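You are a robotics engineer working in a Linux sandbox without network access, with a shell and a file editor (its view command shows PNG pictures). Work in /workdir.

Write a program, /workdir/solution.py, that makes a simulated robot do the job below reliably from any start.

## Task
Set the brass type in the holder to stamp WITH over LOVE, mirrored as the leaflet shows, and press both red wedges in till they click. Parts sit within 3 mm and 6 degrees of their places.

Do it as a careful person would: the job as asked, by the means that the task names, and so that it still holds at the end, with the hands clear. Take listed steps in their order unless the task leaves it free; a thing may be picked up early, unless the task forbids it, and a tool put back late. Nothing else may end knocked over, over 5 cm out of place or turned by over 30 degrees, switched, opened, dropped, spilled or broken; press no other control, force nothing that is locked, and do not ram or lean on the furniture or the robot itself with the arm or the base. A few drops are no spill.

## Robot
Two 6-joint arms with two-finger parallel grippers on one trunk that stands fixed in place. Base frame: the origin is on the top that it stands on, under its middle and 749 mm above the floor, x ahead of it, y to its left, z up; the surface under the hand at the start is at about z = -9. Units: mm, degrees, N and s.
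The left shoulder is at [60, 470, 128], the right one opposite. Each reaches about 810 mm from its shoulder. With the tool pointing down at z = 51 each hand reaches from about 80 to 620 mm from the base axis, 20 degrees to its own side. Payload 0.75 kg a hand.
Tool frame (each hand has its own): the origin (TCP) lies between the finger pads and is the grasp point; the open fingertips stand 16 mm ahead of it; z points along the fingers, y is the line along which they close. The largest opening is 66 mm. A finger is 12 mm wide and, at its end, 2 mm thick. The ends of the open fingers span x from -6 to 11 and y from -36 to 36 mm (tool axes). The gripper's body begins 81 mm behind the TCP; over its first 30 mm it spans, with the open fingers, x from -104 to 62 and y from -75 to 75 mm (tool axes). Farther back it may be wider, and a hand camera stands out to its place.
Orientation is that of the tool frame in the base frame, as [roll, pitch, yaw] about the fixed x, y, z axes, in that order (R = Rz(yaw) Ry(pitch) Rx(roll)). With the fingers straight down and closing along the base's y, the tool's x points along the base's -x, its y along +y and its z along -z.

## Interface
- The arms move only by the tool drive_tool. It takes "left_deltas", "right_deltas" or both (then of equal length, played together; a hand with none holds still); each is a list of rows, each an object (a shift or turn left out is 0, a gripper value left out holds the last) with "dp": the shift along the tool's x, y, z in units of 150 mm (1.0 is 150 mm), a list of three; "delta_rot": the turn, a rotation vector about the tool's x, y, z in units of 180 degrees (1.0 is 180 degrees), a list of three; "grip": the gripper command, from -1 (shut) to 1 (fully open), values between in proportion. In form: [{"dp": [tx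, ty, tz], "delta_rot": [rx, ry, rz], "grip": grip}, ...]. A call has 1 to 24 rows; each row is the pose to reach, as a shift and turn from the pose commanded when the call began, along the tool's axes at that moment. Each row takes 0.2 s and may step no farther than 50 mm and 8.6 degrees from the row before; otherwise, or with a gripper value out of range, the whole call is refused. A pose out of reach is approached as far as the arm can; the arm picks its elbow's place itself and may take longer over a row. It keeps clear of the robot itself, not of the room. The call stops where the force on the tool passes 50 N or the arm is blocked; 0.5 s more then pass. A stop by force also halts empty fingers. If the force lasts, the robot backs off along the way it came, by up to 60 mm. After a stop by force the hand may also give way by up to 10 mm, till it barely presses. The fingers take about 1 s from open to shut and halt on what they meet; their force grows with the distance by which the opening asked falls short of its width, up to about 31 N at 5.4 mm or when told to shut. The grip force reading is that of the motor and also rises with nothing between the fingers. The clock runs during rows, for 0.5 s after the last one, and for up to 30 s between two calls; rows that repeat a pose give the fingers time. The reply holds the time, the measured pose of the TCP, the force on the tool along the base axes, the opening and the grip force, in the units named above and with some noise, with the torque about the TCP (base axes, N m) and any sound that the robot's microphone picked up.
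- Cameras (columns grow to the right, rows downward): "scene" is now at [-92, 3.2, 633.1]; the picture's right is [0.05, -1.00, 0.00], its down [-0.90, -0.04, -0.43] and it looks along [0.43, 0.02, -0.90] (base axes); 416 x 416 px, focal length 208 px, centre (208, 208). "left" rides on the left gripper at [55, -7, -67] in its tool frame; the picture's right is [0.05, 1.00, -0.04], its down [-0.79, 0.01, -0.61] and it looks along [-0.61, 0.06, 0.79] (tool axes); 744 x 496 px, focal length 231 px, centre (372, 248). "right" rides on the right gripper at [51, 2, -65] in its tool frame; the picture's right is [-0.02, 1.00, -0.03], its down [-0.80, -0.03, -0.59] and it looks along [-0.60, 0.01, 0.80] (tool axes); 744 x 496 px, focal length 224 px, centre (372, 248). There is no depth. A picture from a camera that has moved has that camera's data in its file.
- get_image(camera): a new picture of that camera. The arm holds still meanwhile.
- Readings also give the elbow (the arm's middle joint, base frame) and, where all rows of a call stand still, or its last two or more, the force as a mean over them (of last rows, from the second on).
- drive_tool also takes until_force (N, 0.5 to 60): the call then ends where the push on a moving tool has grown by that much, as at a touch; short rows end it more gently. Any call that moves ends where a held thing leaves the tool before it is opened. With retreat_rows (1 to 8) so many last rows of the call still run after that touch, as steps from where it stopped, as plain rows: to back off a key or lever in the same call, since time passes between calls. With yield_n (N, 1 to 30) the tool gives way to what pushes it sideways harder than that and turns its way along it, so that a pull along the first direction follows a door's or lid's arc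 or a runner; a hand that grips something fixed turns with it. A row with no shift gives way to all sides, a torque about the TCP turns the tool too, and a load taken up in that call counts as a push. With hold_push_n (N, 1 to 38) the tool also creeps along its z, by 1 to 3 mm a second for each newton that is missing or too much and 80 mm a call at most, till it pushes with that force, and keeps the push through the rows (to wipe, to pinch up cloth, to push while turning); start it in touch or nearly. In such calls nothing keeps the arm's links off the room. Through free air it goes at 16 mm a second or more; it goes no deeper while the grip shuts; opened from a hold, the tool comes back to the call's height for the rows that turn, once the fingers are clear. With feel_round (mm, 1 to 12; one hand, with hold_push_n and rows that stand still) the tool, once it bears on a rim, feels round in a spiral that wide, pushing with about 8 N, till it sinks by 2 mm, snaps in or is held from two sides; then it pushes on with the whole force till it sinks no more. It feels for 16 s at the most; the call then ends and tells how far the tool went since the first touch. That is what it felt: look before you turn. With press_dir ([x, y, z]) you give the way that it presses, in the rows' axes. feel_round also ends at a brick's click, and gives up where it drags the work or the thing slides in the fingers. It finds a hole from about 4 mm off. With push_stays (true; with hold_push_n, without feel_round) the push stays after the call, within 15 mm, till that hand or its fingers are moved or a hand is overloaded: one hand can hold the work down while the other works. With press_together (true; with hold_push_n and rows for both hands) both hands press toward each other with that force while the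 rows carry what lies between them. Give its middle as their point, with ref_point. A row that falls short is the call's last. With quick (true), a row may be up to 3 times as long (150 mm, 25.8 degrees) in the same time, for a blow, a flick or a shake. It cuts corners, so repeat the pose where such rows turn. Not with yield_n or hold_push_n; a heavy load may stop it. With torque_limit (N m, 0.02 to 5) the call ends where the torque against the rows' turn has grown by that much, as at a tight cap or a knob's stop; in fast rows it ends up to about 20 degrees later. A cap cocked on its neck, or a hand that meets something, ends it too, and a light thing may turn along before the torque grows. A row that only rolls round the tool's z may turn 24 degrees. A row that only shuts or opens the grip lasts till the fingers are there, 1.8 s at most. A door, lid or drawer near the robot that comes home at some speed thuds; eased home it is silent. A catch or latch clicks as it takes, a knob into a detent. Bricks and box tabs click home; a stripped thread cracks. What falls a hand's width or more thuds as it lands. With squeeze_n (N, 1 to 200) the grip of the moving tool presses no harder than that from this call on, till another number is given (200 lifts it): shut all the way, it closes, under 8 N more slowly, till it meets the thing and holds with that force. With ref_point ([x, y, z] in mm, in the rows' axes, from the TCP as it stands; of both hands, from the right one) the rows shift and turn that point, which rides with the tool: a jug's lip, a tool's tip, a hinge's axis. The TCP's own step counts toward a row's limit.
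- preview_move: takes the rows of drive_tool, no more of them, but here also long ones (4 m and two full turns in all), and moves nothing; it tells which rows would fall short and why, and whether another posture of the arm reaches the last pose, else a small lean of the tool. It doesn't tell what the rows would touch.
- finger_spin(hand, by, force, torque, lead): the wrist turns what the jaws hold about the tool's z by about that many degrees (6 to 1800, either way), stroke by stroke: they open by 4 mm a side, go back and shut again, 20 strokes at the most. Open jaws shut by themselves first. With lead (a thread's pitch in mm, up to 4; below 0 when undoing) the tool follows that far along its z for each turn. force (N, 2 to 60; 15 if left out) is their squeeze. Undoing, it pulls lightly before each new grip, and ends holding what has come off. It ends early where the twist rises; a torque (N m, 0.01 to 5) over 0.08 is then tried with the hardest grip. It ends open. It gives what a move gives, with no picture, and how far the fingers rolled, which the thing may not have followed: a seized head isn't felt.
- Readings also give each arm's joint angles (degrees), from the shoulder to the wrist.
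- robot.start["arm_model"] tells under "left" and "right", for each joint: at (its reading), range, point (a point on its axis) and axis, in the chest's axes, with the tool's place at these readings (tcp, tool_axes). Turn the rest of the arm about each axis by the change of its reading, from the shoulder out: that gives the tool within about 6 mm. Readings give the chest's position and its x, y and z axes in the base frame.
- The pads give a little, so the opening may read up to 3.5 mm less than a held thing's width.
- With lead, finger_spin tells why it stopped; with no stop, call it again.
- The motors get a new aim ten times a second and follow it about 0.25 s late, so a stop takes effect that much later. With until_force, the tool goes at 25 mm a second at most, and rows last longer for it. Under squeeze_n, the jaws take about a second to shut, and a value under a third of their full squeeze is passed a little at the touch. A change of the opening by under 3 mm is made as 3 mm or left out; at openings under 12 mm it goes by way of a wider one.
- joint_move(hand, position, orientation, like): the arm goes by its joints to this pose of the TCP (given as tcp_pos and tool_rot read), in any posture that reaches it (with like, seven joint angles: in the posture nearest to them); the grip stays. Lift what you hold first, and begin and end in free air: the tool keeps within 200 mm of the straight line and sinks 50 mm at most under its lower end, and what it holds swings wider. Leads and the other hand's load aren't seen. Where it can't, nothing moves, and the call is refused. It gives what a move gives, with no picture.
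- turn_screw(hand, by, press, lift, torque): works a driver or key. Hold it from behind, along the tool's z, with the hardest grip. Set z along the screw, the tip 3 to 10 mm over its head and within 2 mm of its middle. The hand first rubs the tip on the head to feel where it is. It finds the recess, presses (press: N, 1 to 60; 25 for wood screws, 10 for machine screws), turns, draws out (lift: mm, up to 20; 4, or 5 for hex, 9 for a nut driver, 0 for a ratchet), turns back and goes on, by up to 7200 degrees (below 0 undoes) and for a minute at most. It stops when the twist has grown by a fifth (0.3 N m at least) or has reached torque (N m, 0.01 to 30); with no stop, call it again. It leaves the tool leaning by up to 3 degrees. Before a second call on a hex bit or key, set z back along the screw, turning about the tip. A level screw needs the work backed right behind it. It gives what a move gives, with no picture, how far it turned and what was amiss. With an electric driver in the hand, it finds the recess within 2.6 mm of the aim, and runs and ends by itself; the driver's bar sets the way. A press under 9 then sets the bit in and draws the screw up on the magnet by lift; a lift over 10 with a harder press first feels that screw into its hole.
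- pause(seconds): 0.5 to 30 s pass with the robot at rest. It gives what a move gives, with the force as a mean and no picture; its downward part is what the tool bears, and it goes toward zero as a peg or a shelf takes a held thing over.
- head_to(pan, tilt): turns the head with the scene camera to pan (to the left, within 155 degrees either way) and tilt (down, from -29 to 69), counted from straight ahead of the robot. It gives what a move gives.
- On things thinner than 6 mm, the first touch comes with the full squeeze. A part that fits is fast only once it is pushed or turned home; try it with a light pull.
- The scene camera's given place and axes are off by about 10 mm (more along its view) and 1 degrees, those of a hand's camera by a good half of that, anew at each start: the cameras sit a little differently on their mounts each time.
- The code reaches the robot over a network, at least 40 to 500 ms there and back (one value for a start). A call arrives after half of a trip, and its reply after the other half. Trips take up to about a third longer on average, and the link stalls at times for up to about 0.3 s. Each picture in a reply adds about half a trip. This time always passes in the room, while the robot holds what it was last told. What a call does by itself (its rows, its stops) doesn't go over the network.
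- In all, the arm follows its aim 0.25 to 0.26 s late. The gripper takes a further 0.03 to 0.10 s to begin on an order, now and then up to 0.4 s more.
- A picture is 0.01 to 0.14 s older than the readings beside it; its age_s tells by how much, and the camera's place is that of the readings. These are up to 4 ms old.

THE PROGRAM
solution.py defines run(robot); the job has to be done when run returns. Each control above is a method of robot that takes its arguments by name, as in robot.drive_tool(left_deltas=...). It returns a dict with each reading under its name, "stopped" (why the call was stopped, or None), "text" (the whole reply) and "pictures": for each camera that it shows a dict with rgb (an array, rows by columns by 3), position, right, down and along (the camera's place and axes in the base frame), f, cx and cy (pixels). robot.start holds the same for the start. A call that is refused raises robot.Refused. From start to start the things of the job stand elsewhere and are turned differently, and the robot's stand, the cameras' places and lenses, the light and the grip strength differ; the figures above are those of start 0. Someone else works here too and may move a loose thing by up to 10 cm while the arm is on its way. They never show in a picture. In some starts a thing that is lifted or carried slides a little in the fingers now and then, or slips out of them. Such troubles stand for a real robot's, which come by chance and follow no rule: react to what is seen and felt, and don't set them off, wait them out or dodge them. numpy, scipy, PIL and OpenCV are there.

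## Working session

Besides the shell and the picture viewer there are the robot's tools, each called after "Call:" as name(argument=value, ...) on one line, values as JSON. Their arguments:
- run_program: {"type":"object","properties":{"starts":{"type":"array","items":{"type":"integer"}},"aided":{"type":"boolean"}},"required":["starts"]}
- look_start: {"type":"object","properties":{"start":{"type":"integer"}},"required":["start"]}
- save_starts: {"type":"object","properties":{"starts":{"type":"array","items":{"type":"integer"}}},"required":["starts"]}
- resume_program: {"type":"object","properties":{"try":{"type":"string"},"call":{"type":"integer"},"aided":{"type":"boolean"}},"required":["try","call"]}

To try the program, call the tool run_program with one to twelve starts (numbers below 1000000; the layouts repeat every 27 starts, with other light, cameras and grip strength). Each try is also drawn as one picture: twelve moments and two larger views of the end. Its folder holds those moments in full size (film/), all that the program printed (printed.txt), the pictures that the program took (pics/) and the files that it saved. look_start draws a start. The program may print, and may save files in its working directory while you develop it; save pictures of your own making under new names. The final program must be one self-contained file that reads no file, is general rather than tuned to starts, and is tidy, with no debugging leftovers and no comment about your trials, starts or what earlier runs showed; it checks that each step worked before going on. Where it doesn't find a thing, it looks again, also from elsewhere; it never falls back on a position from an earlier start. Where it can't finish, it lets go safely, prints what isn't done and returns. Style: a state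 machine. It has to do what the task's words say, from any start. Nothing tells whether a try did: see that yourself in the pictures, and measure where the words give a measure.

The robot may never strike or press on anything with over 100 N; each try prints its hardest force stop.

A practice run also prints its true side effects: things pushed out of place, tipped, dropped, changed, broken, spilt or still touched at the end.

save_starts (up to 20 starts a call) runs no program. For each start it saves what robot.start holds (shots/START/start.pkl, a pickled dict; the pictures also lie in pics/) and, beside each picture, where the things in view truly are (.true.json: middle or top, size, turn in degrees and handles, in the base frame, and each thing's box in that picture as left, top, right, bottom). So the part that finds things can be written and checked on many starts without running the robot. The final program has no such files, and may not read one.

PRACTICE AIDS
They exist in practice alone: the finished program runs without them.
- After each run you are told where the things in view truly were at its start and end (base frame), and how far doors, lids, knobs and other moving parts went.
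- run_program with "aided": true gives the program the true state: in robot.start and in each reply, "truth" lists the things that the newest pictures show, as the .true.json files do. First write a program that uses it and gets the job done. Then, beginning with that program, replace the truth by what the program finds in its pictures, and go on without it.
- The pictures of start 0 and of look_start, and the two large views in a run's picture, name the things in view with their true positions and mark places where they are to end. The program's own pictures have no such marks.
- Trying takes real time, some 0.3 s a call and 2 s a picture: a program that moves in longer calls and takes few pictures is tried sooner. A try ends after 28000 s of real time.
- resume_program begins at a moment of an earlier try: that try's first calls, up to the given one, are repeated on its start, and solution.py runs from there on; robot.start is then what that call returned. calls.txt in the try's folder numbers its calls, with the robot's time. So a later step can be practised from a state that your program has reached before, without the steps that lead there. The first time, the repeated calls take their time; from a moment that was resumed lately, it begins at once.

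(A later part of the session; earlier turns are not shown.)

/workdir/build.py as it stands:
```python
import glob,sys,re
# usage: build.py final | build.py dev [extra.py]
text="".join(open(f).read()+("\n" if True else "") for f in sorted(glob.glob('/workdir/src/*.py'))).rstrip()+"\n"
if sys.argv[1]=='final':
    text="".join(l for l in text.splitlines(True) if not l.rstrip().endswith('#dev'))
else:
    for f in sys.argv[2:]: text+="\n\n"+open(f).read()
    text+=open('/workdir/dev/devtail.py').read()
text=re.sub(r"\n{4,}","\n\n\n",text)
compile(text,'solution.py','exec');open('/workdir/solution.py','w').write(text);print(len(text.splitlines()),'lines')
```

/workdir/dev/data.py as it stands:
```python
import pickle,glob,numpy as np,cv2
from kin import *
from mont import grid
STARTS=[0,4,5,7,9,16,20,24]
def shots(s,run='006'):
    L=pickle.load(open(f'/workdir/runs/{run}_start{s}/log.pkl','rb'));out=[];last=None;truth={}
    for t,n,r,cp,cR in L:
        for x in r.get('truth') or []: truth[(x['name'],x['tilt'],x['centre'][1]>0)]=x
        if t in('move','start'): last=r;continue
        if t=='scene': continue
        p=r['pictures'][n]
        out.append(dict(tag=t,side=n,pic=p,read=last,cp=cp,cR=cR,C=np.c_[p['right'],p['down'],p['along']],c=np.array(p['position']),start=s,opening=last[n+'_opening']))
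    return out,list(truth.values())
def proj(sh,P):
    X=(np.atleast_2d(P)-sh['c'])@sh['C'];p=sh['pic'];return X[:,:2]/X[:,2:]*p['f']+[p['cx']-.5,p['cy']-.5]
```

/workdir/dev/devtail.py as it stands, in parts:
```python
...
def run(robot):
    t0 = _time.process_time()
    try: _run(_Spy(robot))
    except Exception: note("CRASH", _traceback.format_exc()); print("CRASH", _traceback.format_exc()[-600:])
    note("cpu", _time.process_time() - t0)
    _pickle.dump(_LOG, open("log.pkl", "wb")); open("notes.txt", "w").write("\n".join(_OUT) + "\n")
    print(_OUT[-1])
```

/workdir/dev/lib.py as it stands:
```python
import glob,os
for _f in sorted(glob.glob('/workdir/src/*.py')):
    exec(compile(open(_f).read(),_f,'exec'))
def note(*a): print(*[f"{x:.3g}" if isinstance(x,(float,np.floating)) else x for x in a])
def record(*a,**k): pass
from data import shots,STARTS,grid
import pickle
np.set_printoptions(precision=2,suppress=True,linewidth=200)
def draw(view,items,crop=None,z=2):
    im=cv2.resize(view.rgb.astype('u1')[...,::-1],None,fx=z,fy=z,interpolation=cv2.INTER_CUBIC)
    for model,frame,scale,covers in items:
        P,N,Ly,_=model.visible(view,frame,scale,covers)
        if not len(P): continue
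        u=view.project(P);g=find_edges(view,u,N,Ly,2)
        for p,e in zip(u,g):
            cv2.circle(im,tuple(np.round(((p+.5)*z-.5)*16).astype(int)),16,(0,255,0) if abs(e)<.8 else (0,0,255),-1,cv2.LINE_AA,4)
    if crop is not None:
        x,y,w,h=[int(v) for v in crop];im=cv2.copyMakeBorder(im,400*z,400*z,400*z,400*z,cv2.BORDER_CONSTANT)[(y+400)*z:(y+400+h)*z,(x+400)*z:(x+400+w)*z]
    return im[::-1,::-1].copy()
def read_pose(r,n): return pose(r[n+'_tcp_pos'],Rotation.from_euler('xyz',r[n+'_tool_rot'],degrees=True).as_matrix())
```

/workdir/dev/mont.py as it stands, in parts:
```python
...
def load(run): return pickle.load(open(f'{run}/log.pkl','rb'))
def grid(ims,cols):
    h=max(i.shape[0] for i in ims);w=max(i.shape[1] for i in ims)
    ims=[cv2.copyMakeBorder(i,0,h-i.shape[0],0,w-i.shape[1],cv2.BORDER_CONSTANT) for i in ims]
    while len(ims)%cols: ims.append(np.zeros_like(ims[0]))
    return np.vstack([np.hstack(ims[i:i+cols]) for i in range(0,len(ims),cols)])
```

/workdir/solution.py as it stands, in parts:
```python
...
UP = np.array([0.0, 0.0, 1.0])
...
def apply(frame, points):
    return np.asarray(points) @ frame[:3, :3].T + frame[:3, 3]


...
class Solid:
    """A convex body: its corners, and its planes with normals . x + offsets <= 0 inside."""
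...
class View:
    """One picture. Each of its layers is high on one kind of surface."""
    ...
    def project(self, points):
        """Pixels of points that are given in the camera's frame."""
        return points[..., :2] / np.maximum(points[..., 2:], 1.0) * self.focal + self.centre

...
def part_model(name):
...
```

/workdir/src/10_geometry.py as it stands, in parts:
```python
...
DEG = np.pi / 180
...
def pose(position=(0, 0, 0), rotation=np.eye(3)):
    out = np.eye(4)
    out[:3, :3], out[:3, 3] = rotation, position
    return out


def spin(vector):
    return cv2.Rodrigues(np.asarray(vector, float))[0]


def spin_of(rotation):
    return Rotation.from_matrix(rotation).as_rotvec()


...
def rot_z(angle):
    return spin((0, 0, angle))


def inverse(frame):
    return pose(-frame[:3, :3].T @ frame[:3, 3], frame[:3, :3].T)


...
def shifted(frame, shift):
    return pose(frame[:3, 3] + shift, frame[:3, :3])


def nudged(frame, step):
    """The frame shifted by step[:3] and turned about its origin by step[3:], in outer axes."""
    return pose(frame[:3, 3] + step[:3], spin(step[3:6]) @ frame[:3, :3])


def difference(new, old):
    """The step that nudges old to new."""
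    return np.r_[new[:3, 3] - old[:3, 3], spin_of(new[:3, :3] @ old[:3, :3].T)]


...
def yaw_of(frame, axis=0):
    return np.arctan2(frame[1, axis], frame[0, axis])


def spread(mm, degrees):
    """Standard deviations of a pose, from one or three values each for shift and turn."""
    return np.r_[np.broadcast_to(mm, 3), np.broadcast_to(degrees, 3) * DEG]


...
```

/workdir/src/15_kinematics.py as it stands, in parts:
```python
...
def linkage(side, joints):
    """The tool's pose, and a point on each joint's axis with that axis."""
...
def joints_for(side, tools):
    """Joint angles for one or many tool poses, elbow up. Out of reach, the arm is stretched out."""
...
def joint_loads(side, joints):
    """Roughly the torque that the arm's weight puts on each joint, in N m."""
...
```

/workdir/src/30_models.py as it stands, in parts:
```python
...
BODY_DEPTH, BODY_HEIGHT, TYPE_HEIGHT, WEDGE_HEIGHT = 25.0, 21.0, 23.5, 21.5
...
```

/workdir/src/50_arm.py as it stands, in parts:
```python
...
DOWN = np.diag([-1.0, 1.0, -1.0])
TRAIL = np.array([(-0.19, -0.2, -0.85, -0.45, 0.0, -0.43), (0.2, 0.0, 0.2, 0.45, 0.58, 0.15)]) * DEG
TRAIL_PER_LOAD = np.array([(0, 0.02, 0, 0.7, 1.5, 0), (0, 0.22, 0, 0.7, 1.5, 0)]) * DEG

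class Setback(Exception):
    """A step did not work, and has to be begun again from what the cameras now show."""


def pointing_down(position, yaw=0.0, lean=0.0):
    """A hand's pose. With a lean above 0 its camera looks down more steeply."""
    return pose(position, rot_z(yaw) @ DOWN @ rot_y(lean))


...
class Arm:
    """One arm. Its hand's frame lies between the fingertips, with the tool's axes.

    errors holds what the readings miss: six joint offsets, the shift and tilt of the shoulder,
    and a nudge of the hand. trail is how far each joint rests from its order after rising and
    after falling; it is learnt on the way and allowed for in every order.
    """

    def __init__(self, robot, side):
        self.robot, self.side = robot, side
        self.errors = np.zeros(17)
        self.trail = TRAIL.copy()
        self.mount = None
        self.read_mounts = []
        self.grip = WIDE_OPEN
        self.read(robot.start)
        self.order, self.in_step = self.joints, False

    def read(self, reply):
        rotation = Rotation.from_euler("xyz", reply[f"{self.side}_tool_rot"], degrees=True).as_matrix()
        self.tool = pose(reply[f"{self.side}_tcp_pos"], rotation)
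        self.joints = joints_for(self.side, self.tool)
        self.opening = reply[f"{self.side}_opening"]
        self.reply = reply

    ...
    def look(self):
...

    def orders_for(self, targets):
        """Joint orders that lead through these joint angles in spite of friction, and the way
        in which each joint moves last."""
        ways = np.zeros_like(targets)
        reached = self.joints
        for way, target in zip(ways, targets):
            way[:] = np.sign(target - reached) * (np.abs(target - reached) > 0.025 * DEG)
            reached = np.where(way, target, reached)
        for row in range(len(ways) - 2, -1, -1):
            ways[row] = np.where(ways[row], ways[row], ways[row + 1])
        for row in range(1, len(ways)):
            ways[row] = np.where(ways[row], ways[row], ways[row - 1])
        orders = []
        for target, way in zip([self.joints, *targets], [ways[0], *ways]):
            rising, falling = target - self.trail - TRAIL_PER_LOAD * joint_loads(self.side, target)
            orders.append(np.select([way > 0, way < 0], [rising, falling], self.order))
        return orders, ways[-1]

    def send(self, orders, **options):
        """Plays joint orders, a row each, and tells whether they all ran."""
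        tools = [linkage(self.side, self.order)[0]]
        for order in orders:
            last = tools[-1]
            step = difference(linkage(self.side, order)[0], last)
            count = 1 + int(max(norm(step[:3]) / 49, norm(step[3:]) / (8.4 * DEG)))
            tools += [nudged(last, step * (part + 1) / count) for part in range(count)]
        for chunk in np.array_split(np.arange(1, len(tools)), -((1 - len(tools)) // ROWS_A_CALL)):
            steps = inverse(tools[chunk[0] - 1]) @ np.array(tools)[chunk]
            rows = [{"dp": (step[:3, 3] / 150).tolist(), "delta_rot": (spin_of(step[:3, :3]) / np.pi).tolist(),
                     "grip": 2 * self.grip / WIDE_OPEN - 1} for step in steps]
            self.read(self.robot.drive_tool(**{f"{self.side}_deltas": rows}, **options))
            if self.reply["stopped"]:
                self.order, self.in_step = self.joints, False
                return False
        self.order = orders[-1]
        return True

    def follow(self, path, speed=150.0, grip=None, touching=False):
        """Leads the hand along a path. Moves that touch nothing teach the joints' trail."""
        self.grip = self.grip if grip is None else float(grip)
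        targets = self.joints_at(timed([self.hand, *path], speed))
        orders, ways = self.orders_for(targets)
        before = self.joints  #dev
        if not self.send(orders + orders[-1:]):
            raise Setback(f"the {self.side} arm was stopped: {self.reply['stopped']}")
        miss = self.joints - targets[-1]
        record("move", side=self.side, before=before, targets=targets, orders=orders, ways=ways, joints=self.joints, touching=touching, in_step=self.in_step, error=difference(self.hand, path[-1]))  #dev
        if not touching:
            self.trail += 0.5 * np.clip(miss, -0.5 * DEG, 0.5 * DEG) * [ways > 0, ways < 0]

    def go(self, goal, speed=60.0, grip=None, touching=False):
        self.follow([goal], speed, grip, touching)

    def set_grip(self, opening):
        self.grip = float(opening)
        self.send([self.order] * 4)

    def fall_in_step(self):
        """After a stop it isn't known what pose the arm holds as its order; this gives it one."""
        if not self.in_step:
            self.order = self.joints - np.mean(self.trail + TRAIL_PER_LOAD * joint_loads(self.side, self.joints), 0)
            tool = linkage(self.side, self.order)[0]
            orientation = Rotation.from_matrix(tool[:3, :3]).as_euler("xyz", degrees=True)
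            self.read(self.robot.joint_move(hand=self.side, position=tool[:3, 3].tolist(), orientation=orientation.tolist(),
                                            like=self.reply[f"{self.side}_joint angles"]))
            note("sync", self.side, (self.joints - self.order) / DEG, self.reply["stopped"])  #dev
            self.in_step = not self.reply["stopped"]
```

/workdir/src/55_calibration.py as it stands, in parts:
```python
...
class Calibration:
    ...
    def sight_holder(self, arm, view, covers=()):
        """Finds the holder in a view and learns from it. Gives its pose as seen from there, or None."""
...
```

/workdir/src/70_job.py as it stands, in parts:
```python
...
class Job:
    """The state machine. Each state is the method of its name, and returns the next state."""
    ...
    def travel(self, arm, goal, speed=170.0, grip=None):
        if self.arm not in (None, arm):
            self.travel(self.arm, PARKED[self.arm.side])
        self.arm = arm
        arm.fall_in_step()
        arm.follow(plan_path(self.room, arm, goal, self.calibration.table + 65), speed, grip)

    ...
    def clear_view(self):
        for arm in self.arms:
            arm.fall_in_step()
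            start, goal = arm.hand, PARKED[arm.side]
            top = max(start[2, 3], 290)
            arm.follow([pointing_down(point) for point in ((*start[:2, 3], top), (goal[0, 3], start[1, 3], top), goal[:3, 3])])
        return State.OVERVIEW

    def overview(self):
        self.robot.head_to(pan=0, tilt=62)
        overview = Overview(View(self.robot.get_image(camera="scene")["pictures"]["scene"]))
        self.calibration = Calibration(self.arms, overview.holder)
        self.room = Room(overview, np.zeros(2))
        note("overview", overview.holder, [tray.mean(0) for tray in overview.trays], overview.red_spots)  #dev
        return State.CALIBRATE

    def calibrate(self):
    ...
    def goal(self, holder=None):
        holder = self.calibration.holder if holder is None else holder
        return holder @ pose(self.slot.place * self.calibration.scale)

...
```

View /tmp/m.png

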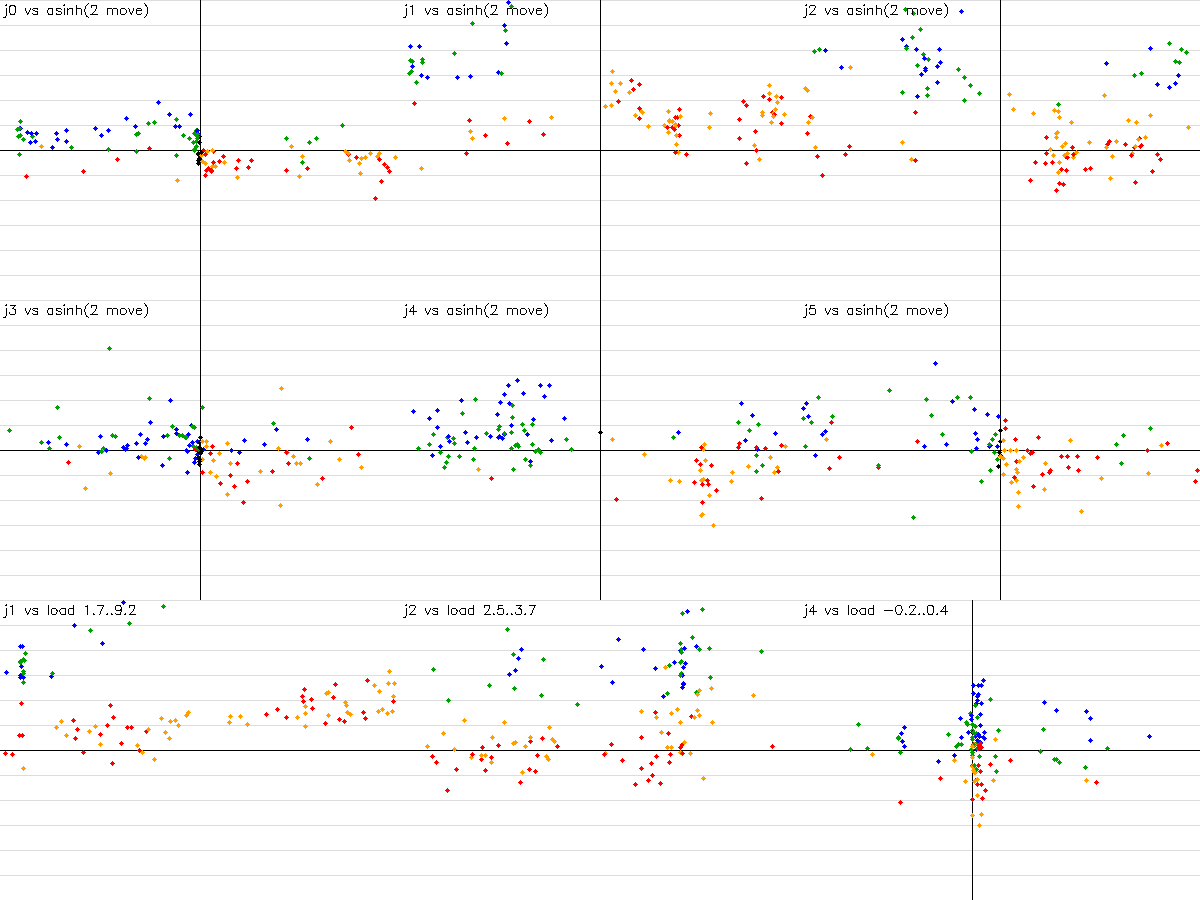

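```bash
cd /workdir/dev && cat > fr2.py <<'EOF'
from lib import *
import sys
L=pickle.load(open(f'/workdir/runs/{sys.argv[1]}/log.pkl','rb'))
side=sys.argv[2]
def given(p): return pose(p['position'],spin(spin_of(np.c_[p['right'],p['down'],p['along']])))
pairs=[];last=None
for m in L:
    if m['kind']=='call':
        r=m['reply']
        if side+'_tcp_pos' in r: last=read_pose(r,side)
        if side in (r.get('pictures') or {}): pairs.append(inverse(given(r['pictures'][side]))@last)
d=np.array([difference(p,pairs[0]) for p in pairs]);print('mount std',d.std(0)/spread(1,1));mount=nudged(pairs[0],d.mean(0))
mv=None;n=0
for m in L:
    if m['kind']=='move' and m['side']==side: mv=m
    if m['kind']=='call' and side in (m['reply'].get('pictures') or {}) and mv is not None:
        q=joints_for(side,given(m['reply']['pictures'][side])@mount)
        if not mv['touching'] and n<45:
            n+=1;print(mv['call'],len(mv['targets']),'mv',' '.join(f'{x:6.1f}' for x in (mv['targets'][-1]-mv['before'])/DEG),'|',' '.join(f"{'v.^'[int(w)+1]}{x:5.2f}" for w,x in zip(mv['ways'],(q-mv['orders'][-1])/DEG)),'| ld %.1f'%joint_loads(side,q)[1])
        mv=None
EOF
python3 fr2.py 011_start0 left
```

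```text
mount std [0.19 0.24 0.13 0.1  0.08 0.06]
7 19 mv  -55.1   57.4  -46.7    0.7   -6.4    4.7 | v 0.18 ^ 0.41 v 0.79 ^-0.11 ^-0.09 ^-0.14 | ld 7.8
9 11 mv    3.3   -0.6    6.3   -4.9  -10.1  -46.5 | ^-0.17 v 2.07 ^-0.06 v 0.13 v 0.27 v 0.14 | ld 7.8
11 10 mv    1.1  -14.0   28.1   -2.3  -32.9   38.1 | ^-0.10 v 1.93 ^-0.12 v 0.05 v 0.52 ^ 0.04 | ld 6.6
14 23 mv  -13.6    0.7    3.8   29.3   -4.9   92.8 | v 0.07 v 1.86 ^-0.23 ^-0.08 v 0.65 ^-0.12 | ld 6.6
28 10 mv  -18.6   20.5   16.9   -1.1  -22.5    1.1 | v 0.13 ^-0.08 ^ 0.04 v 0.20 v 0.14 ^-0.28 | ld 3.8
30 19 mv   -8.3  -12.3   10.9    6.2  -13.4   89.3 | ^-0.28 v 0.71 ^ 0.07 v 0.19 v 0.20 ^-0.38 | ld 2.6
42 11 mv  -18.0   26.5   16.3   -0.1  -38.3    1.9 | v 0.08 ^ 0.26 ^ 0.13 ^ 0.14 v-0.04 ^-0.20 | ld 4.4
45 26 mv   -3.0   -4.0    6.6    0.7   -6.6  142.0 | ^-0.16 ^ 0.12 ^-0.04 v 0.10 v 0.38 ^-0.54 | ld 4.0
47 5 mv    0.7    2.2    1.9   -1.0   -4.4    1.9 | ^-0.20 ^ 0.27 ^-0.11 v 0.42 v 0.26 ^-0.24 | ld 4.1
49 5 mv    0.2    1.8    1.6   -0.5   -3.7    0.2 | ^-0.30 ^ 0.34 ^-0.31 v 0.64 v 0.57 ^-0.48 | ld 4.2
52 6 mv   -0.0   -3.9   -2.3   -0.0    6.2    0.0 | .-0.14 v 1.47 v 0.76 . 0.16 ^-0.17 .-0.13 | ld 4.0
56 61 mv  -33.9   44.3  -72.9    0.9   28.1 -290.9 | v 0.15 ^ 0.47 ^ 0.15 v 0.14 v 0.25 v 0.19 | ld 8.6
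58 4 mv    0.2    0.8   -0.7   -0.4    0.3    0.5 | ^-0.21 ^ 0.41 v 1.16 v 0.24 ^-0.21 ^-0.03 | ld 8.6
60 5 mv    0.1    0.5    1.0   -0.1   -1.8   -0.2 | ^-0.19 ^ 0.68 ^-0.08 v 0.25 v 0.46 v 0.36 | ld 8.6
67 6 mv   -0.0   -1.3   -4.1   -0.0    5.4    0.0 | v 0.13 v 2.25 v 0.85 .-0.09 ^-0.10 . 0.19 | ld 8.6
98 11 mv   -3.9   16.5   31.2   -2.3  -32.9   -3.0 | v 0.08 ^ 0.12 ^-0.09 v 0.13 v 0.27 ^-0.14 | ld 3.1
100 7 mv   -5.8  -13.9   13.0    2.2  -14.0   -2.4 | v 0.20 ^-0.01 ^-0.12 ^-0.10 v 0.37 v-0.02 | ld 1.7
102 5 mv    0.2    3.4    2.2   -0.1   -5.3    0.7 | ^-0.04 ^-0.03 ^ 0.04 v 0.13 v 0.17 ^ 0.08 | ld 1.9
104 5 mv   -0.8    2.7    1.8    0.8   -4.7   -1.7 | v 0.43 ^ 0.26 ^-0.09 ^-0.38 v 0.15 v 0.74 | ld 2.0
107 6 mv   -0.0   -5.3   -3.1   -0.2    8.3    0.2 | v 0.02 v 0.88 v 0.96 v 0.28 ^-0.34 ^-0.11 | ld 1.8
110 30 mv  -40.6   57.5  -80.1   -1.6   24.5 -135.0 | v 0.06 ^ 0.61 ^-0.03 v 0.08 v 0.58 v 0.07 | ld 8.0
112 4 mv    0.2   -0.1    0.6   -0.0   -1.4    0.5 | ^-0.15 v 2.17 ^-0.20 v 0.00 v 0.78 ^-0.05 | ld 8.0
114 5 mv    0.1    0.7    1.4   -0.0   -2.5    0.3 | ^-0.21 ^ 0.68 ^-0.39 v 0.09 v 0.69 ^-0.11 | ld 8.0
121 6 mv    0.4   -3.1   -1.4    0.2    4.5   -0.1 | ^-0.05 v 2.03 v 0.75 ^ 0.04 ^ 0.07 v-0.01 | ld 7.5
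123 13 mv  -20.7   18.4  -23.1    2.5  -23.2   -9.5 | v 0.03 ^ 0.51 ^-0.05 v 0.24 v 0.34 ^-0.21 | ld 9.1
152 13 mv   -1.1   20.4   24.2   -4.1  -41.1  -39.4 | ^-0.06 ^ 0.43 ^-0.13 v 0.11 v 0.24 ^ 0.05 | ld 3.8
154 11 mv   -4.8   -1.3    3.3    3.3   -5.3  -51.1 | v 0.11 ^ 0.23 ^-0.30 ^ 0.08 v 0.50 v 0.07 | ld 3.6
156 5 mv   -0.1    2.6    1.8   -0.2   -4.3   -0.4 | v 0.14 ^ 0.19 ^-0.20 v 0.17 v 0.65 v 0.00 | ld 3.7
158 5 mv    0.0    2.4    1.3   -0.2   -3.9    0.6 | ^-0.11 ^ 0.35 ^-0.46 v 0.18 v 0.71 ^-0.27 | ld 3.8
161 6 mv   -0.0   -4.1   -2.4    0.0    6.5   -0.0 | .-0.12 v 1.09 v 0.87 . 0.14 ^-0.27 v-0.10 | ld 3.6
164 36 mv  -43.7   33.9  -51.5    0.5   17.4  130.1 | v 0.16 ^ 0.63 ^-0.39 v-0.01 v 0.68 ^-0.04 | ld 7.4
166 4 mv   -0.4    0.3    0.5    1.0   -1.1   -0.4 | v 0.27 ^ 0.60 ^-0.47 ^-0.34 v 0.85 v 0.47 | ld 7.4
168 5 mv    0.3    0.6    1.7   -0.7   -2.9   -0.2 | ^-0.14 ^ 0.74 ^-0.51 v 0.17 v 0.91 v 0.01 | ld 7.4
175 6 mv    0.1   -2.7   -2.3    0.0    5.0   -0.0 | ^-0.06 v 2.11 v 0.71 ^-0.20 ^ 0.07 v 0.28 | ld 7.3
233 14 mv  -39.2   27.7   17.4   -1.2  -29.8    0.8 | v 0.13 ^ 0.09 ^-0.06 v 0.11 v 0.21 ^-0.33 | ld 4.3
235 16 mv   -2.2  -12.5   14.6    0.5  -16.1  -77.3 | v 0.33 ^ 0.28 ^-0.31 ^-0.20 v 0.61 v 0.36 | ld 3.0
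237 5 mv   -0.5    2.3    2.2    0.6   -5.0   -1.0 | v 0.45 ^ 0.32 ^-0.17 ^-0.35 v 0.27 v 0.54 | ld 3.1
239 5 mv   -0.3    2.4    1.2    0.3   -3.5   -0.4 | v 0.23 ^ 0.02 ^-0.17 ^-0.28 v 0.38 v 0.14 | ld 3.2
242 6 mv   -0.0   -4.4   -2.6   -0.1    7.0    0.1 | v 0.15 v 1.33 v 0.65 v-0.06 ^-0.02 ^ 0.16 | ld 3.1
245 28 mv  -13.9   40.2  -59.9   -0.2   19.5  110.0 | v 0.17 ^ 0.60 ^-0.19 v-0.03 v 0.31 ^ 0.15 | ld 7.6
247 4 mv   -0.0   -0.2    0.9    0.2   -1.3   -0.4 | . 0.10 v 2.40 ^-0.25 ^-0.01 v 0.71 v-0.05 | ld 7.6
249 5 mv    0.1    0.8    0.9   -0.4   -2.1    0.6 | ^-0.21 ^ 0.44 ^ 0.10 v 0.08 v 0.29 ^-0.30 | ld 7.6
256 6 mv   -0.1   -2.2   -2.9   -0.1    5.2    0.1 | v 0.34 v 2.34 v 0.53 v-0.07 ^ 0.13 ^ 0.19 | ld 7.6
293 39 mv  -46.1   47.4   -3.2   23.2  -67.8  141.8 | ^-0.27 ^ 0.36 ^-0.19 ^ 0.17 v 0.57 v-0.15 | ld 6.7
295 5 mv    1.0    2.7   -1.6   -2.5   -1.0    2.5 | ^-0.17 ^ 0.42 v 0.62 v-0.13 v 0.28 ^ 0.13 | ld 6.9
```

```bash
cd /workdir/dev && cat > fr3.py <<'EOF'
from lib import *
import sys
def given(p): return pose(p['position'],spin(spin_of(np.c_[p['right'],p['down'],p['along']])))
def moves(run,side):
    L=pickle.load(open(f'/workdir/runs/{run}/log.pkl','rb'))
    return [m for m in L if m['kind']=='move' and m['side']==side and not m['touching'] and m['in_step']]
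def jac(side,q):
    t,p,a=linkage(side,q);return np.c_[np.cross(a,t[:3,3]-p),a].T
def feats(side,m):
    q=m['joints'];w=m['ways'];ld=joint_loads(side,q);F=[]
    for j in range(6):
        e=np.eye(6)[j];F+=[-e*w[j],e]
        if j in (1,2,3,4): F+=[e*ld[j],-e*w[j]*abs(ld[j])]
    return np.array(F).T*DEG
if __name__=='__main__':
  for run in sys.argv[1:]:
    for side in('left','right'):
        M=[m for m in moves(run,side) if np.all(m['ways'][:5]!=0)]
        A=np.array([jac(side,m['joints'])@feats(side,m) for m in M]);y=np.array([difference(linkage(side,m['joints'])[0],linkage(side,m['orders'][-1])[0]) for m in M])
        w=1/spread(.3,.2)
        x=np.linalg.lstsq((A*w[:,None]).reshape(-1,A.shape[2]),(y*w).ravel(),rcond=None)[0]
        r=y-A@x;print(run,side,len(M),'res',r.std(0)/spread(1,1));print(x[:2],x[2:6],x[6:10],x[10:14],x[14:18],x[18:])
        if len(sys.argv)==2 and side=='left':
            for m,e in list(zip(M,r))[:30]:
                R=rot_z(m['joints'][0]).T;print(m['call'],len(m['targets']),m['ways'].astype(int),R@e[:3],R@e[3:]/DEG)
EOF
python3 fr3.py 011_start0
```

```text
011_start0 left 53 res [0.48 0.47 0.6  0.15 0.17 0.15]
[ 0.15 -0.  ] [0.24 0.16 0.15 0.07] [ 0.67  0.14  0.08 -0.07] [ 0.06 -0.01  0.35  0.05] [ 0.26  0.03 -0.17 -0.71] [0.11 0.04]
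2 11 [ 1 -1  1 -1 -1  1] [-0.05 -0.54  0.28] [-0.28 -0.19  0.01]
7 19 [-1  1 -1  1  1  1] [-0.15  0.44  0.94] [-0.06 -0.16  0.09]
9 11 [ 1 -1  1 -1 -1 -1] [ 0.59 -0.26  0.72] [ 0.06 -0.22 -0.08]
11 10 [ 1 -1  1 -1 -1  1] [-0.42  0.14 -0.3 ] [-0.04  0.23 -0.07]
14 23 [-1 -1  1  1 -1  1] [ 0.09 -0.01  0.33] [0.08 0.13 0.14]
17 33 [ 1 -1 -1 -1  1 -1] [-0.3   0.03  0.31] [ 0.02 -0.09 -0.26]
28 10 [-1  1  1 -1 -1  1] [-0.12  0.23  0.87] [ 0.07 -0.32  0.15]
30 19 [ 1 -1  1 -1 -1  1] [ 0.22 -0.15  0.54] [ 0.04 -0.35  0.15]
33 23 [ 1  1 -1 -1  1 -1] [-0.52 -0.02 -0.33] [-0.08  0.3  -0.12]
42 11 [-1  1  1  1 -1  1] [-0.13  0.04 -0.68] [ 0.07 -0.16  0.04]
45 26 [ 1  1  1 -1 -1  1] [-0.49  0.09 -0.06] [-0.07 -0.1   0.4 ]
47 5 [ 1  1  1 -1 -1  1] [ 0.08  0.78 -0.3 ] [ 0.17 -0.06 -0.09]
49 5 [ 1  1  1 -1 -1  1] [-0.34  0.75  0.12] [ 0.31  0.15 -0.14]
56 61 [-1  1  1 -1 -1 -1] [-0.29  0.34 -0.37] [ 0.04 -0.08 -0.05]
58 4 [ 1  1 -1 -1  1  1] [-0.98 -0.   -0.86] [ 0.14  0.06 -0.09]
60 5 [ 1  1  1 -1 -1 -1] [-0.18  0.06 -1.52] [ 0.18  0.15 -0.29]
70 24 [ 1 -1 -1 -1  1  1] [-0.55  0.03  0.5 ] [-0.06  0.14  0.17]
98 11 [-1  1  1 -1 -1  1] [-0.15  0.03  0.02] [-0.08 -0.   -0.06]
100 7 [-1  1  1  1 -1 -1] [ 0.15 -0.17  0.1 ] [-0.13 -0.12  0.27]
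102 5 [ 1  1  1 -1 -1  1] [-0.32  0.54 -0.26] [ 0.02 -0.1  -0.05]
104 5 [-1  1  1  1 -1 -1] [-0.23  0.05 -0.6 ] [-0.3   0.01 -0.07]
107 6 [-1 -1 -1 -1  1  1] [-0.35  0.26 -0.83] [ 0.09 -0.03 -0.23]
110 30 [-1  1  1 -1 -1 -1] [-1.11 -0.58 -1.36] [0.01 0.29 0.02]
112 4 [ 1 -1  1 -1 -1  1] [-0.41 -0.2   0.38] [-0.12  0.26 -0.02]
114 5 [ 1  1  1 -1 -1  1] [ 0.3  -0.29 -0.05] [ 0.02  0.15 -0.  ]
121 6 [ 1 -1 -1  1  1 -1] [0.14 1.02 0.16] [0.06 0.06 0.16]
123 13 [-1  1  1 -1 -1  1] [-0.34 -1.15  0.52] [ 0.06  0.09 -0.07]
126 28 [ 1 -1 -1  1  1  1] [ 0.11 -0.33  0.1 ] [-0.07  0.28 -0.06]
152 13 [ 1  1  1 -1 -1  1] [ 0.45  0.58 -0.74] [-0.08  0.14 -0.13]
154 11 [-1  1  1  1 -1 -1] [0.37 0.11 0.51] [ 0.04 -0.04 -0.03]
011_start0 right 57 res [0.62 0.47 0.9  0.15 0.15 0.15]
[0.1  0.03] [0.43 0.12 0.15 0.05] [ 0.41  0.12  0.1  -0.03] [ 0.01 -0.01  0.21  1.48] [ 0.07 -0.01  0.16  0.11] [0.13 0.02]
```

```bash
cd /workdir && cat >> dev/devtail.py <<'EOF'
_fit_part = fit_part
def _pack(solids): return [(s.corners, np.c_[s.normals, s.offsets]) for s in solids]
def fit_part(view, part, doubt, covers=(), *a, **k):
    import sys
    r = _fit_part(view, part, doubt, covers, *a, **k)
    who = sys._getframe(1).f_code.co_name
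    if who not in ("upright_letters", "resting_fits"):
        record("fit", who=who, name=part.name, prior=part.frame.copy(), scale=part.scale, doubt=doubt, covers=_pack(covers), fingers=_pack(view.covers), pose=view.pose, a=a, k=k, frame=r.frame.copy(), score=r.score)
    return r
EOF
cat > dev/replay.py <<'EOF'
# replays a recorded run through the present solution.py (dev build); writes to /tmp/replay
import sys,pickle,glob,os,cv2,runpy,json,numpy as np
run=f'/workdir/runs/{sys.argv[1]}'
L=[m for m in pickle.load(open(run+'/log.pkl','rb')) if m['kind'] in('call','start')]
pics=[f for f in sorted(glob.glob(run+'/pics/*.png'),key=lambda f:int(os.path.basename(f).split('_')[0])) if not os.path.basename(f).startswith('000')]
class R:
    class Refused(Exception): pass
    start=L.pop(0)['reply'] if L[0]['kind']=='start' else pickle.load(open(f"/workdir/shots/{sys.argv[1].split('start')[1]}/start.pkl",'rb'))
    def __getattr__(s,n):
        def f(**kw):
            m=L.pop(0)
            assert m['name']==n,(m['call'],m['name'],n)
            r=m['reply']
            for c,p in (r.get('pictures') or {}).items(): p['rgb']=cv2.imread(pics[m['pic']-1])[...,::-1]
            return r
        return f
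os.makedirs('/tmp/replay',exist_ok=True);os.chdir('/tmp/replay')
if os.path.islink('pics'): os.remove('pics')
os.symlink(run+'/pics','pics')
runpy.run_path('/workdir/solution.py')['run'](R())
EOF
cat > dev/show.py <<'EOF'
from lib import *
import sys
def load(run):
    run=run if run.startswith('/') else f'/workdir/runs/{run}'
    L=pickle.load(open(run+'/log.pkl','rb'))
    pics=[f for f in sorted(glob.glob(run+'/pics/*.png'),key=lambda f:int(os.path.basename(f).split('_')[0])) if not os.path.basename(f).startswith('000')]
    meta={m['pic']:list(m['reply']['pictures'].values())[0] for m in L if m['kind']=='call' and m['reply'].get('pictures')}
    def view(n,fit=None):
        v=View(dict(meta[n],rgb=cv2.imread(pics[n-1])[...,::-1]))
        if fit: v.pose=fit['pose'];v.covers=unpack(fit['fingers'])
        return v
    return L,view
def unpack(c): return [Solid(*s) for s in c]
def tile(v,f,frame=None,half=70,z=2,text=''):
    fr=inverse(v.pose)@(f['frame'] if frame is None else frame);u=v.project(apply(fr,UP*12))
    im=draw(v,[(part_model(f['name']),fr,f['scale'],unpack(f['covers']))],(u[0]-half,u[1]-half,2*half,2*half),z)
    cv2.putText(im,f"p{f['pic']} {f['name']} {f['score']:.2f} {text}",(2,12),0,.45,(255,255,0));return im
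if __name__=='__main__':
    L,view=load(sys.argv[1]);ims=[]
    for a in sys.argv[2:]:
        if a[0]=='f':
            im=cv2.resize(view(int(a[1:])).rgb.astype('u1')[::-1,::-1,::-1],None,fx=.6,fy=.6,interpolation=cv2.INTER_AREA);cv2.putText(im,a,(2,12),0,.45,(255,255,0));ims.append(im);continue
        fs=[m for m in L if m['kind']=='fit' and m['pic']==int(a)]
        ims.append(tile(view(int(a),fs[-1]),fs[-1]))
    cv2.imwrite('/tmp/m.png',grid(ims,min(len(ims),3 if any(a[0]=='f' for a in sys.argv[2:]) else 4)))
EOF
sed -i 's/^    t0 = _time.process_time()/    t0 = _time.process_time(); record("start", reply={k: v for k, v in robot.start.items() if k != "pictures"})/' dev/devtail.py
python3 build.py dev && python3 dev/replay.py 011_start0 && cd dev && python3 show.py /tmp/replay 18 19 43 44 45 46 63 65 66 67 69 74
```

```text
1539 lines
[336 p130 668s] cpu 16.8
```

View /tmp/m.png

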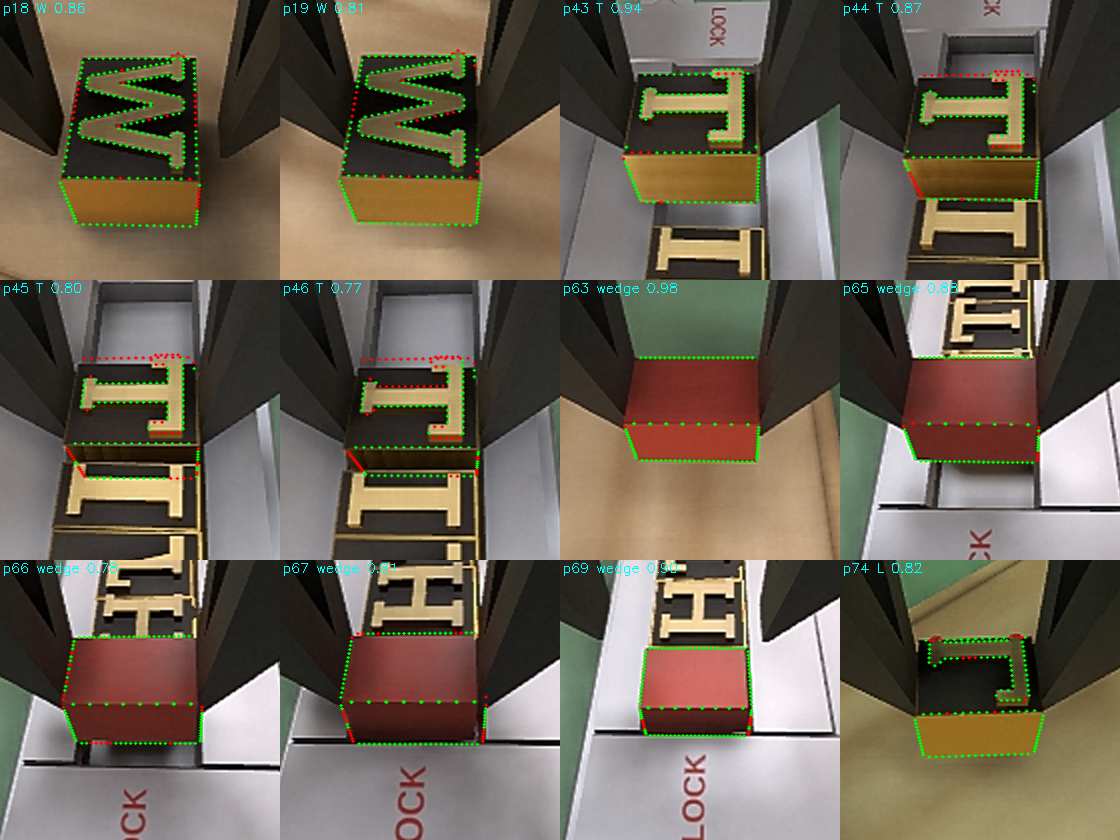

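```bash
cd /workdir/dev && python3 - <<'EOF'
import pickle,json
L=pickle.load(open('/workdir/runs/011_start0/log.pkl','rb'))
prev=None
for m in L:
    if m['kind']=='call' and m['call'] in(42,176,177,335,336):
        for t in m['reply'].get('truth') or []:
            if 'wedge' in t['name'] or ' h ' in t['name']: print(m['call'],{k:v for k,v in t.items() if k!='box'})
print(L[-1]['reply']['text'] if L[-1]['kind']=='call' else L[-2]['reply']['text'])
EOF
grep -v "calibration\|STATE\| holder " ../runs/011_start0/notes.txt | cut -c1-170 | tail -38
```

```text
42 {'name': 'letter h type', 'centre': [248.0, -228.0, 8.0], 'size': [24.0, 26.0, 24.0], 'yaw': 98.0, 'tilt': 0, 'foot_top_z': [-4.0, 20.0]}
42 {'name': 'locking wedge', 'centre': [443.0, 82.0, -1.0], 'size': [17.0, 26.0, 22.0], 'yaw': -25.0, 'tilt': 90, 'foot_top_z': [-9.0, 8.0]}
42 {'name': 'locking wedge', 'centre': [341.0, 411.0, 7.0], 'size': [17.0, 26.0, 22.0], 'yaw': -95.0, 'tilt': 0, 'foot_top_z': [-4.0, 18.0]}
176 {'name': 'letter h type', 'centre': [347.0, 53.0, 16.0], 'size': [24.0, 26.0, 24.0], 'yaw': -89.0, 'tilt': 0, 'foot_top_z': [4.0, 28.0]}
176 {'name': 'locking wedge', 'centre': [443.0, 82.0, -1.0], 'size': [17.0, 26.0, 22.0], 'yaw': -25.0, 'tilt': 90, 'foot_top_z': [-9.0, 8.0]}
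176 {'name': 'locking wedge', 'centre': [347.0, 74.0, 16.0], 'size': [17.0, 26.0, 22.0], 'yaw': 91.0, 'tilt': 0, 'foot_top_z': [5.0, 27.0]}
177 {'name': 'letter h type', 'centre': [347.0, 53.0, 16.0], 'size': [24.0, 26.0, 24.0], 'yaw': -89.0, 'tilt': 0, 'foot_top_z': [4.0, 28.0]}
177 {'name': 'locking wedge', 'centre': [443.0, 82.0, -1.0], 'size': [17.0, 26.0, 22.0], 'yaw': -25.0, 'tilt': 90, 'foot_top_z': [-9.0, 8.0]}
177 {'name': 'locking wedge', 'centre': [347.0, 74.0, 16.0], 'size': [17.0, 26.0, 22.0], 'yaw': 91.0, 'tilt': 0, 'foot_top_z': [5.0, 27.0]}
335 {'name': 'letter h type', 'centre': [347.0, 53.0, 16.0], 'size': [24.0, 26.0, 24.0], 'yaw': -89.0, 'tilt': 0, 'foot_top_z': [4.0, 28.0]}
335 {'name': 'locking wedge', 'centre': [297.0, 73.0, 16.0], 'size': [17.0, 26.0, 22.0], 'yaw': -90.0, 'tilt': 0, 'foot_top_z': [5.0, 27.0]}
335 {'name': 'locking wedge', 'centre': [347.0, 74.0, 16.0], 'size': [17.0, 26.0, 22.0], 'yaw': 91.0, 'tilt': 0, 'foot_top_z': [5.0, 27.0]}
336 {'name': 'letter h type', 'centre': [347.0, 53.0, 16.0], 'size': [24.0, 26.0, 24.0], 'yaw': -89.0, 'tilt': 0, 'foot_top_z': [4.0, 28.0]}
336 {'name': 'locking wedge', 'centre': [297.0, 73.0, 16.0], 'size': [17.0, 26.0, 22.0], 'yaw': -90.0, 'tilt': 0, 'foot_top_z': [5.0, 27.0]}
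336 {'name': 'locking wedge', 'centre': [347.0, 74.0, 16.0], 'size': [17.0, 26.0, 22.0], 'yaw': 91.0, 'tilt': 0, 'foot_top_z': [5.0, 27.0]}
time: 668.0
left_tcp_pos: [292.5, 445.8, 287.3]
left_tool_rot: [-178.6, 1.5, -179.6]
left_force: [-4.5, -1.0, -7.6]
left_torque: [-0.12, -0.33, -0.02]
left_opening: 65.9
left_gripper_force: 0.0
left_joint angles: [4.9, -23.6, 0.0, 102.1, 1.3, 100.0, 5.4]
left_elbow: [-5.0, 476.0, 427.0]
right_tcp_pos: [290.1, -447.5, 284.9]
right_tool_rot: [177.0, 0.1, -177.0]
right_force: [1.5, 0.8, -6.3]
right_torque: [0.04, -0.34, -0.04]
right_opening: 33.9
right_gripper_force: 0.0
right_joint angles: [3.0, -23.3, 0.0, 102.3, 3.0, 100.9, 0.6]
right_elbow: [-3.8, -473.1, 427.1]
right joints allow a turn about the tool's z of: [170.0, -170.0]
chest position: [-0.1, -0.0, 128.1]
chest axes: [[1.0, 0.0, 0.0], [0.0, 1.0, 0.0], [0.0, 0.0, 1.0]]
head pan, tilt: [0.1, 61.9]
[278 p110 542s] in hand 0.859 [ 0.22 -0.09 -0.11 0.23 0.34 0.05] opening 25.2
[278 p110 542s] over slot [-2.79 0.16 10.12 -0.43 0.18 0.05]
[280 p111 544s] in hand 0.84 [-0.19 0.41 -0.97 -0.81 -1.62 -0.55] opening 25.2
[280 p111 544s] down [-3.56 0.07 2.03 0.84 -1.32 0.76]
[282 p112 546s] in hand 0.843 [-0.07 0.01 0.88 -0.19 0.82 0.23] opening 25.2
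[282 p112 546s] slid [-0.8 -0.27 0.2 0.27 0.85 0.06]
[285 p113 551s] SET E 0.945 [-0.75 -0.98 -0.21 -1.5 -0.31 -0.32]
[285 p113 551s] path right 0.685 56.4
[289 p114 565s] found wedge 0.953 [439.49 81.8 1.07] -7.49 [-0.91 0.42 0.01] 133
[289 p114 565s] plan wedge left costs 0.483 0.257 5.43 grasp z [ 0.87 0. -0.5 ] to [223.98 5.26 -0.24] [-0.87 -0.5 0. ]
[294 p115 585s] track 0.944 [-0.24 0.14 1.51 -0.27 1.07 -0.19] ground -7.06
[296 p116 588s] track 0.943 [ 0.04 0.21 0.12 -0.11 0.84 -0.19] ground -7.04
[298 p117 590s] track 0.929 [-0.07 0.16 -0.6 -0.22 0.94 0.25] ground -7.76
[298 p117 590s] at grasp [-0.25 -1.31 0.84 0.24 0.59 -0.83] 34.3
[299 p117 592s] closed 24.9 26 31.4
[301 p118 595s] in hand 0.996 [ 0.42 -0.12 1.06 0.17 -0.13 -0.48] opening 24.9
[304 p119 602s] in hand 0.994 [-0.04 -0.02 0.02 0.01 -0.1 -0.14] opening 24.9
[309 p120 612s] found wedge 0.985 [213.8 1.56 0.33] -8.15 [-0.86 -0.51 0.01] -157
[309 p120 612s] plan wedge right costs 0.971 1.94 0 grasp z [ 0.64 -0. -0.77] to [293.57 73.01 6.42] [0. 0. 1.]
[313 p121 626s] track 0.99 [-0.05 -0.46 -0.28 0.53 -0.66 0.16] ground -8.94
[315 p122 629s] track 0.969 [ 0.06 -0.16 0.15 0.16 -0.24 0.05] ground -8.9
[317 p123 631s] track 0.965 [ 0.01 0.29 -0.02 -0.28 0.3 0.5 ] ground -8.74
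[317 p123 631s] at grasp [-1.33 -0.45 -0.63 0.55 0.73 -0.35] 35
[318 p123 633s] closed 24.9 26 31.2
[320 p124 636s] in hand 0.891 [ 1.23 0. 0.17 -0.05 -0.32 0.1 ] opening 24.9
[320 p124 636s] path right 0.34 56.4
[323 p125 645s] in hand 0.836 [-0.25 -0.13 -0.44 0.98 -1.17 -0.39] opening 24.9
[323 p125 645s] over slot [ 0.43 -0.54 30.31 -0.24 -1.01 0.97]
[325 p126 647s] in hand 0.867 [-0.07 -0.15 0.03 0.41 -0.17 0.18] opening 24.9
[325 p126 647s] over slot [-2.31 2.83 27.92 -0.04 0.21 -0.09]
[327 p127 650s] in hand 0.832 [ 1.87 -0.01 0.79 -0.26 6.37 0.39] opening 24.9
[327 p127 650s] over slot [-3.4 1.27 16.47 0.12 7.11 -0.33]
[329 p128 653s] in hand 0.862 [ 0.5 0.03 0.66 -0.37 2.02 0.07] opening 24.9
[329 p128 653s] down [-6.24 2.27 10.78 0.71 3.39 -0.82]
[331 p129 656s] in hand 0.878 [ 0.27 0.07 0.28 -0.36 0.9 -0.05] opening 24.9
[331 p129 656s] slid [-5.54 0.79 8.14 0.85 2.17 -0.51]
[334 p130 660s] SET wedge 0.962 [ 0.53 -0.1 4.4 -0.34 0.02 -0.81]
[336 p130 668s] cpu 15.9
```

```bash
cd /workdir && python3 - <<'EOF'
p='src/15_kinematics.py';s=open(p).read()
s+='''

def jacobian(side, joints):
    tool, points, axes = linkage(side, joints)
    return np.c_[np.cross(axes, tool[:3, 3] - points), axes].T
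'''
open(p,'w').write(s)
p='src/50_arm.py';s=open(p).read()
a=s.index('TRAIL = np');b=s.index('\n\nclass Setback')
s=s[:a]+'''
# How far each joint rests from its order: always, per N m of load, by friction, and by friction per N m.
TRAIL = np.ravel([(0, 0.14, 0.13, 0, 0, 0.02), (0, 0.15, 0.09, 0.25, 0.1, 0),
                  (0.13, 0.33, 0.4, 0.07, 0.15, 0.12), (0, 0.06, 0, 0, 0, 0)]) * DEG
TRAIL_DOUBT = np.ravel([(0.03, 0.08, 0.1, 0.05, 0.05, 0.05), (0, 0.03, 0.03, 0.2, 0.2, 0),
                        (0.05, 0.15, 0.15, 0.06, 0.1, 0.06), (0, 0.02, 0.02, 0, 0, 0)]) * DEG
'''+s[b:]
s=s.replace('''and a nudge of the hand. trail is how far each joint rests from its order after rising and
    after falling; it is learnt on the way and allowed for in every order.''','''and a nudge of the hand. trail tells how the joints sag and stick; it is learnt on the way
    and allowed for in every order.''')
s=s.replace("self.trail = TRAIL.copy()","self.trail, self.trail_doubt = TRAIL, np.diag(TRAIL_DOUBT ** 2)")
s=s.replace('''    def orders_for(self, targets):''','''    def trail_terms(self, joints, ways):
        loads = joint_loads(self.side, joints)
        return np.hstack([np.diag(term) for term in (np.ones(6), loads, -ways, -ways * np.abs(loads))])

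    def learn_trail(self, ways):
        slopes = jacobian(self.side, self.joints)
        terms = slopes @ self.trail_terms(self.joints, ways)
        noise = np.diag(spread(0.45, 0.15) ** 2) + slopes * (np.where(ways, 0.03, 3) * DEG) ** 2 @ slopes.T
        surprise = slopes @ (self.joints - self.order) - terms @ self.trail
        weight = np.linalg.inv(terms @ self.trail_doubt @ terms.T + noise)
        if surprise @ weight @ surprise > 40:  #dev
            note("surprise", self.side, surprise / spread(1, 1))  #dev
        if surprise @ weight @ surprise < 40:
            gain = self.trail_doubt @ terms.T @ weight
            self.trail, self.trail_doubt = self.trail + gain @ surprise, self.trail_doubt - gain @ terms @ self.trail_doubt

    def orders_for(self, targets):''')
a=s.index('        orders = []\n        for target, way');b=s.index('    def send(')
s=s[:a]+'''        return [np.where(way, target - self.trail_terms(target, way) @ self.trail, self.order)
                for target, way in zip([self.joints, *targets], [ways[0], *ways])], ways[-1]

'''+s[b:]
s=s.replace("        miss = self.joints - targets[-1]\n","")
s=s.replace("self.trail += 0.5 * np.clip(miss, -0.5 * DEG, 0.5 * DEG) * [ways > 0, ways < 0]","self.learn_trail(ways)")
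s=s.replace("self.order = self.joints - np.mean(self.trail + TRAIL_PER_LOAD * joint_loads(self.side, self.joints), 0)","self.order = self.joints - self.trail_terms(self.joints, np.zeros(6)) @ self.trail")
open(p,'w').write(s)
EOF
cat > dev/x_press.py <<'EOF'
def run(robot):
    job = Job(robot)
    job.clear_view(); job.overview(); job.calibrate()
    cal = job.calibration; arm = job.arms[0]
    for slot, mode in ((job.slots[4], "hold"), (job.slots[9], "own")):
        job.slot = slot
        def hand(holder, up): return pointing_down(apply(job.goal(holder), UP * (WEDGE_HEIGHT * cal.scale + up)), yaw_of(cal.holder) + np.pi / 2)
        job.travel(arm, hand(cal.holder, 25), grip=0)
        holder = cal.sight_holder(arm, arm.look())
        arm.go(hand(holder, 5)); arm.look()
        def rep(tag): note(tag, (inverse(hand(holder, 0)) @ arm.hand)[:3, 3], arm.reply["left_force"], arm.reply["left_opening"], arm.reply["text"].split("head pan")[1][20:])
        rep("above")
        if mode == "hold":
            for f in (3, 8, 14, 20, 26, 32):
                arm.send([arm.order] * 10, hold_push_n=f); rep(f"push {f}")
            arm.look()
            arm.order = arm.joints; arm.go(shifted(arm.hand, 30 * UP), touching=True); rep("lifted"); arm.in_step = False
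        else:
            arm.go(hand(holder, 0), touching=True); rep("touch")
            base = arm.order.copy(); J = jacobian(arm.side, arm.joints)
            for f in (4, 8, 12, 16, 20, 24, 28, 32, 36):
                o = base + np.array([.15, .15, .13, .3, .3, .3]) * DEG * (J[2] * -f / 1000)
                arm.send([(arm.order + o) / 2, o, o, o]); rep(f"own {f}")
            arm.look()
            arm.send([(arm.order + base) / 2, base]); rep("eased")
            arm.go(shifted(arm.hand, 30 * UP)); rep("lifted")
        arm.set_grip(66); arm.look()
EOF
python3 build.py dev dev/x_press.py
```

```text
1589 lines
```

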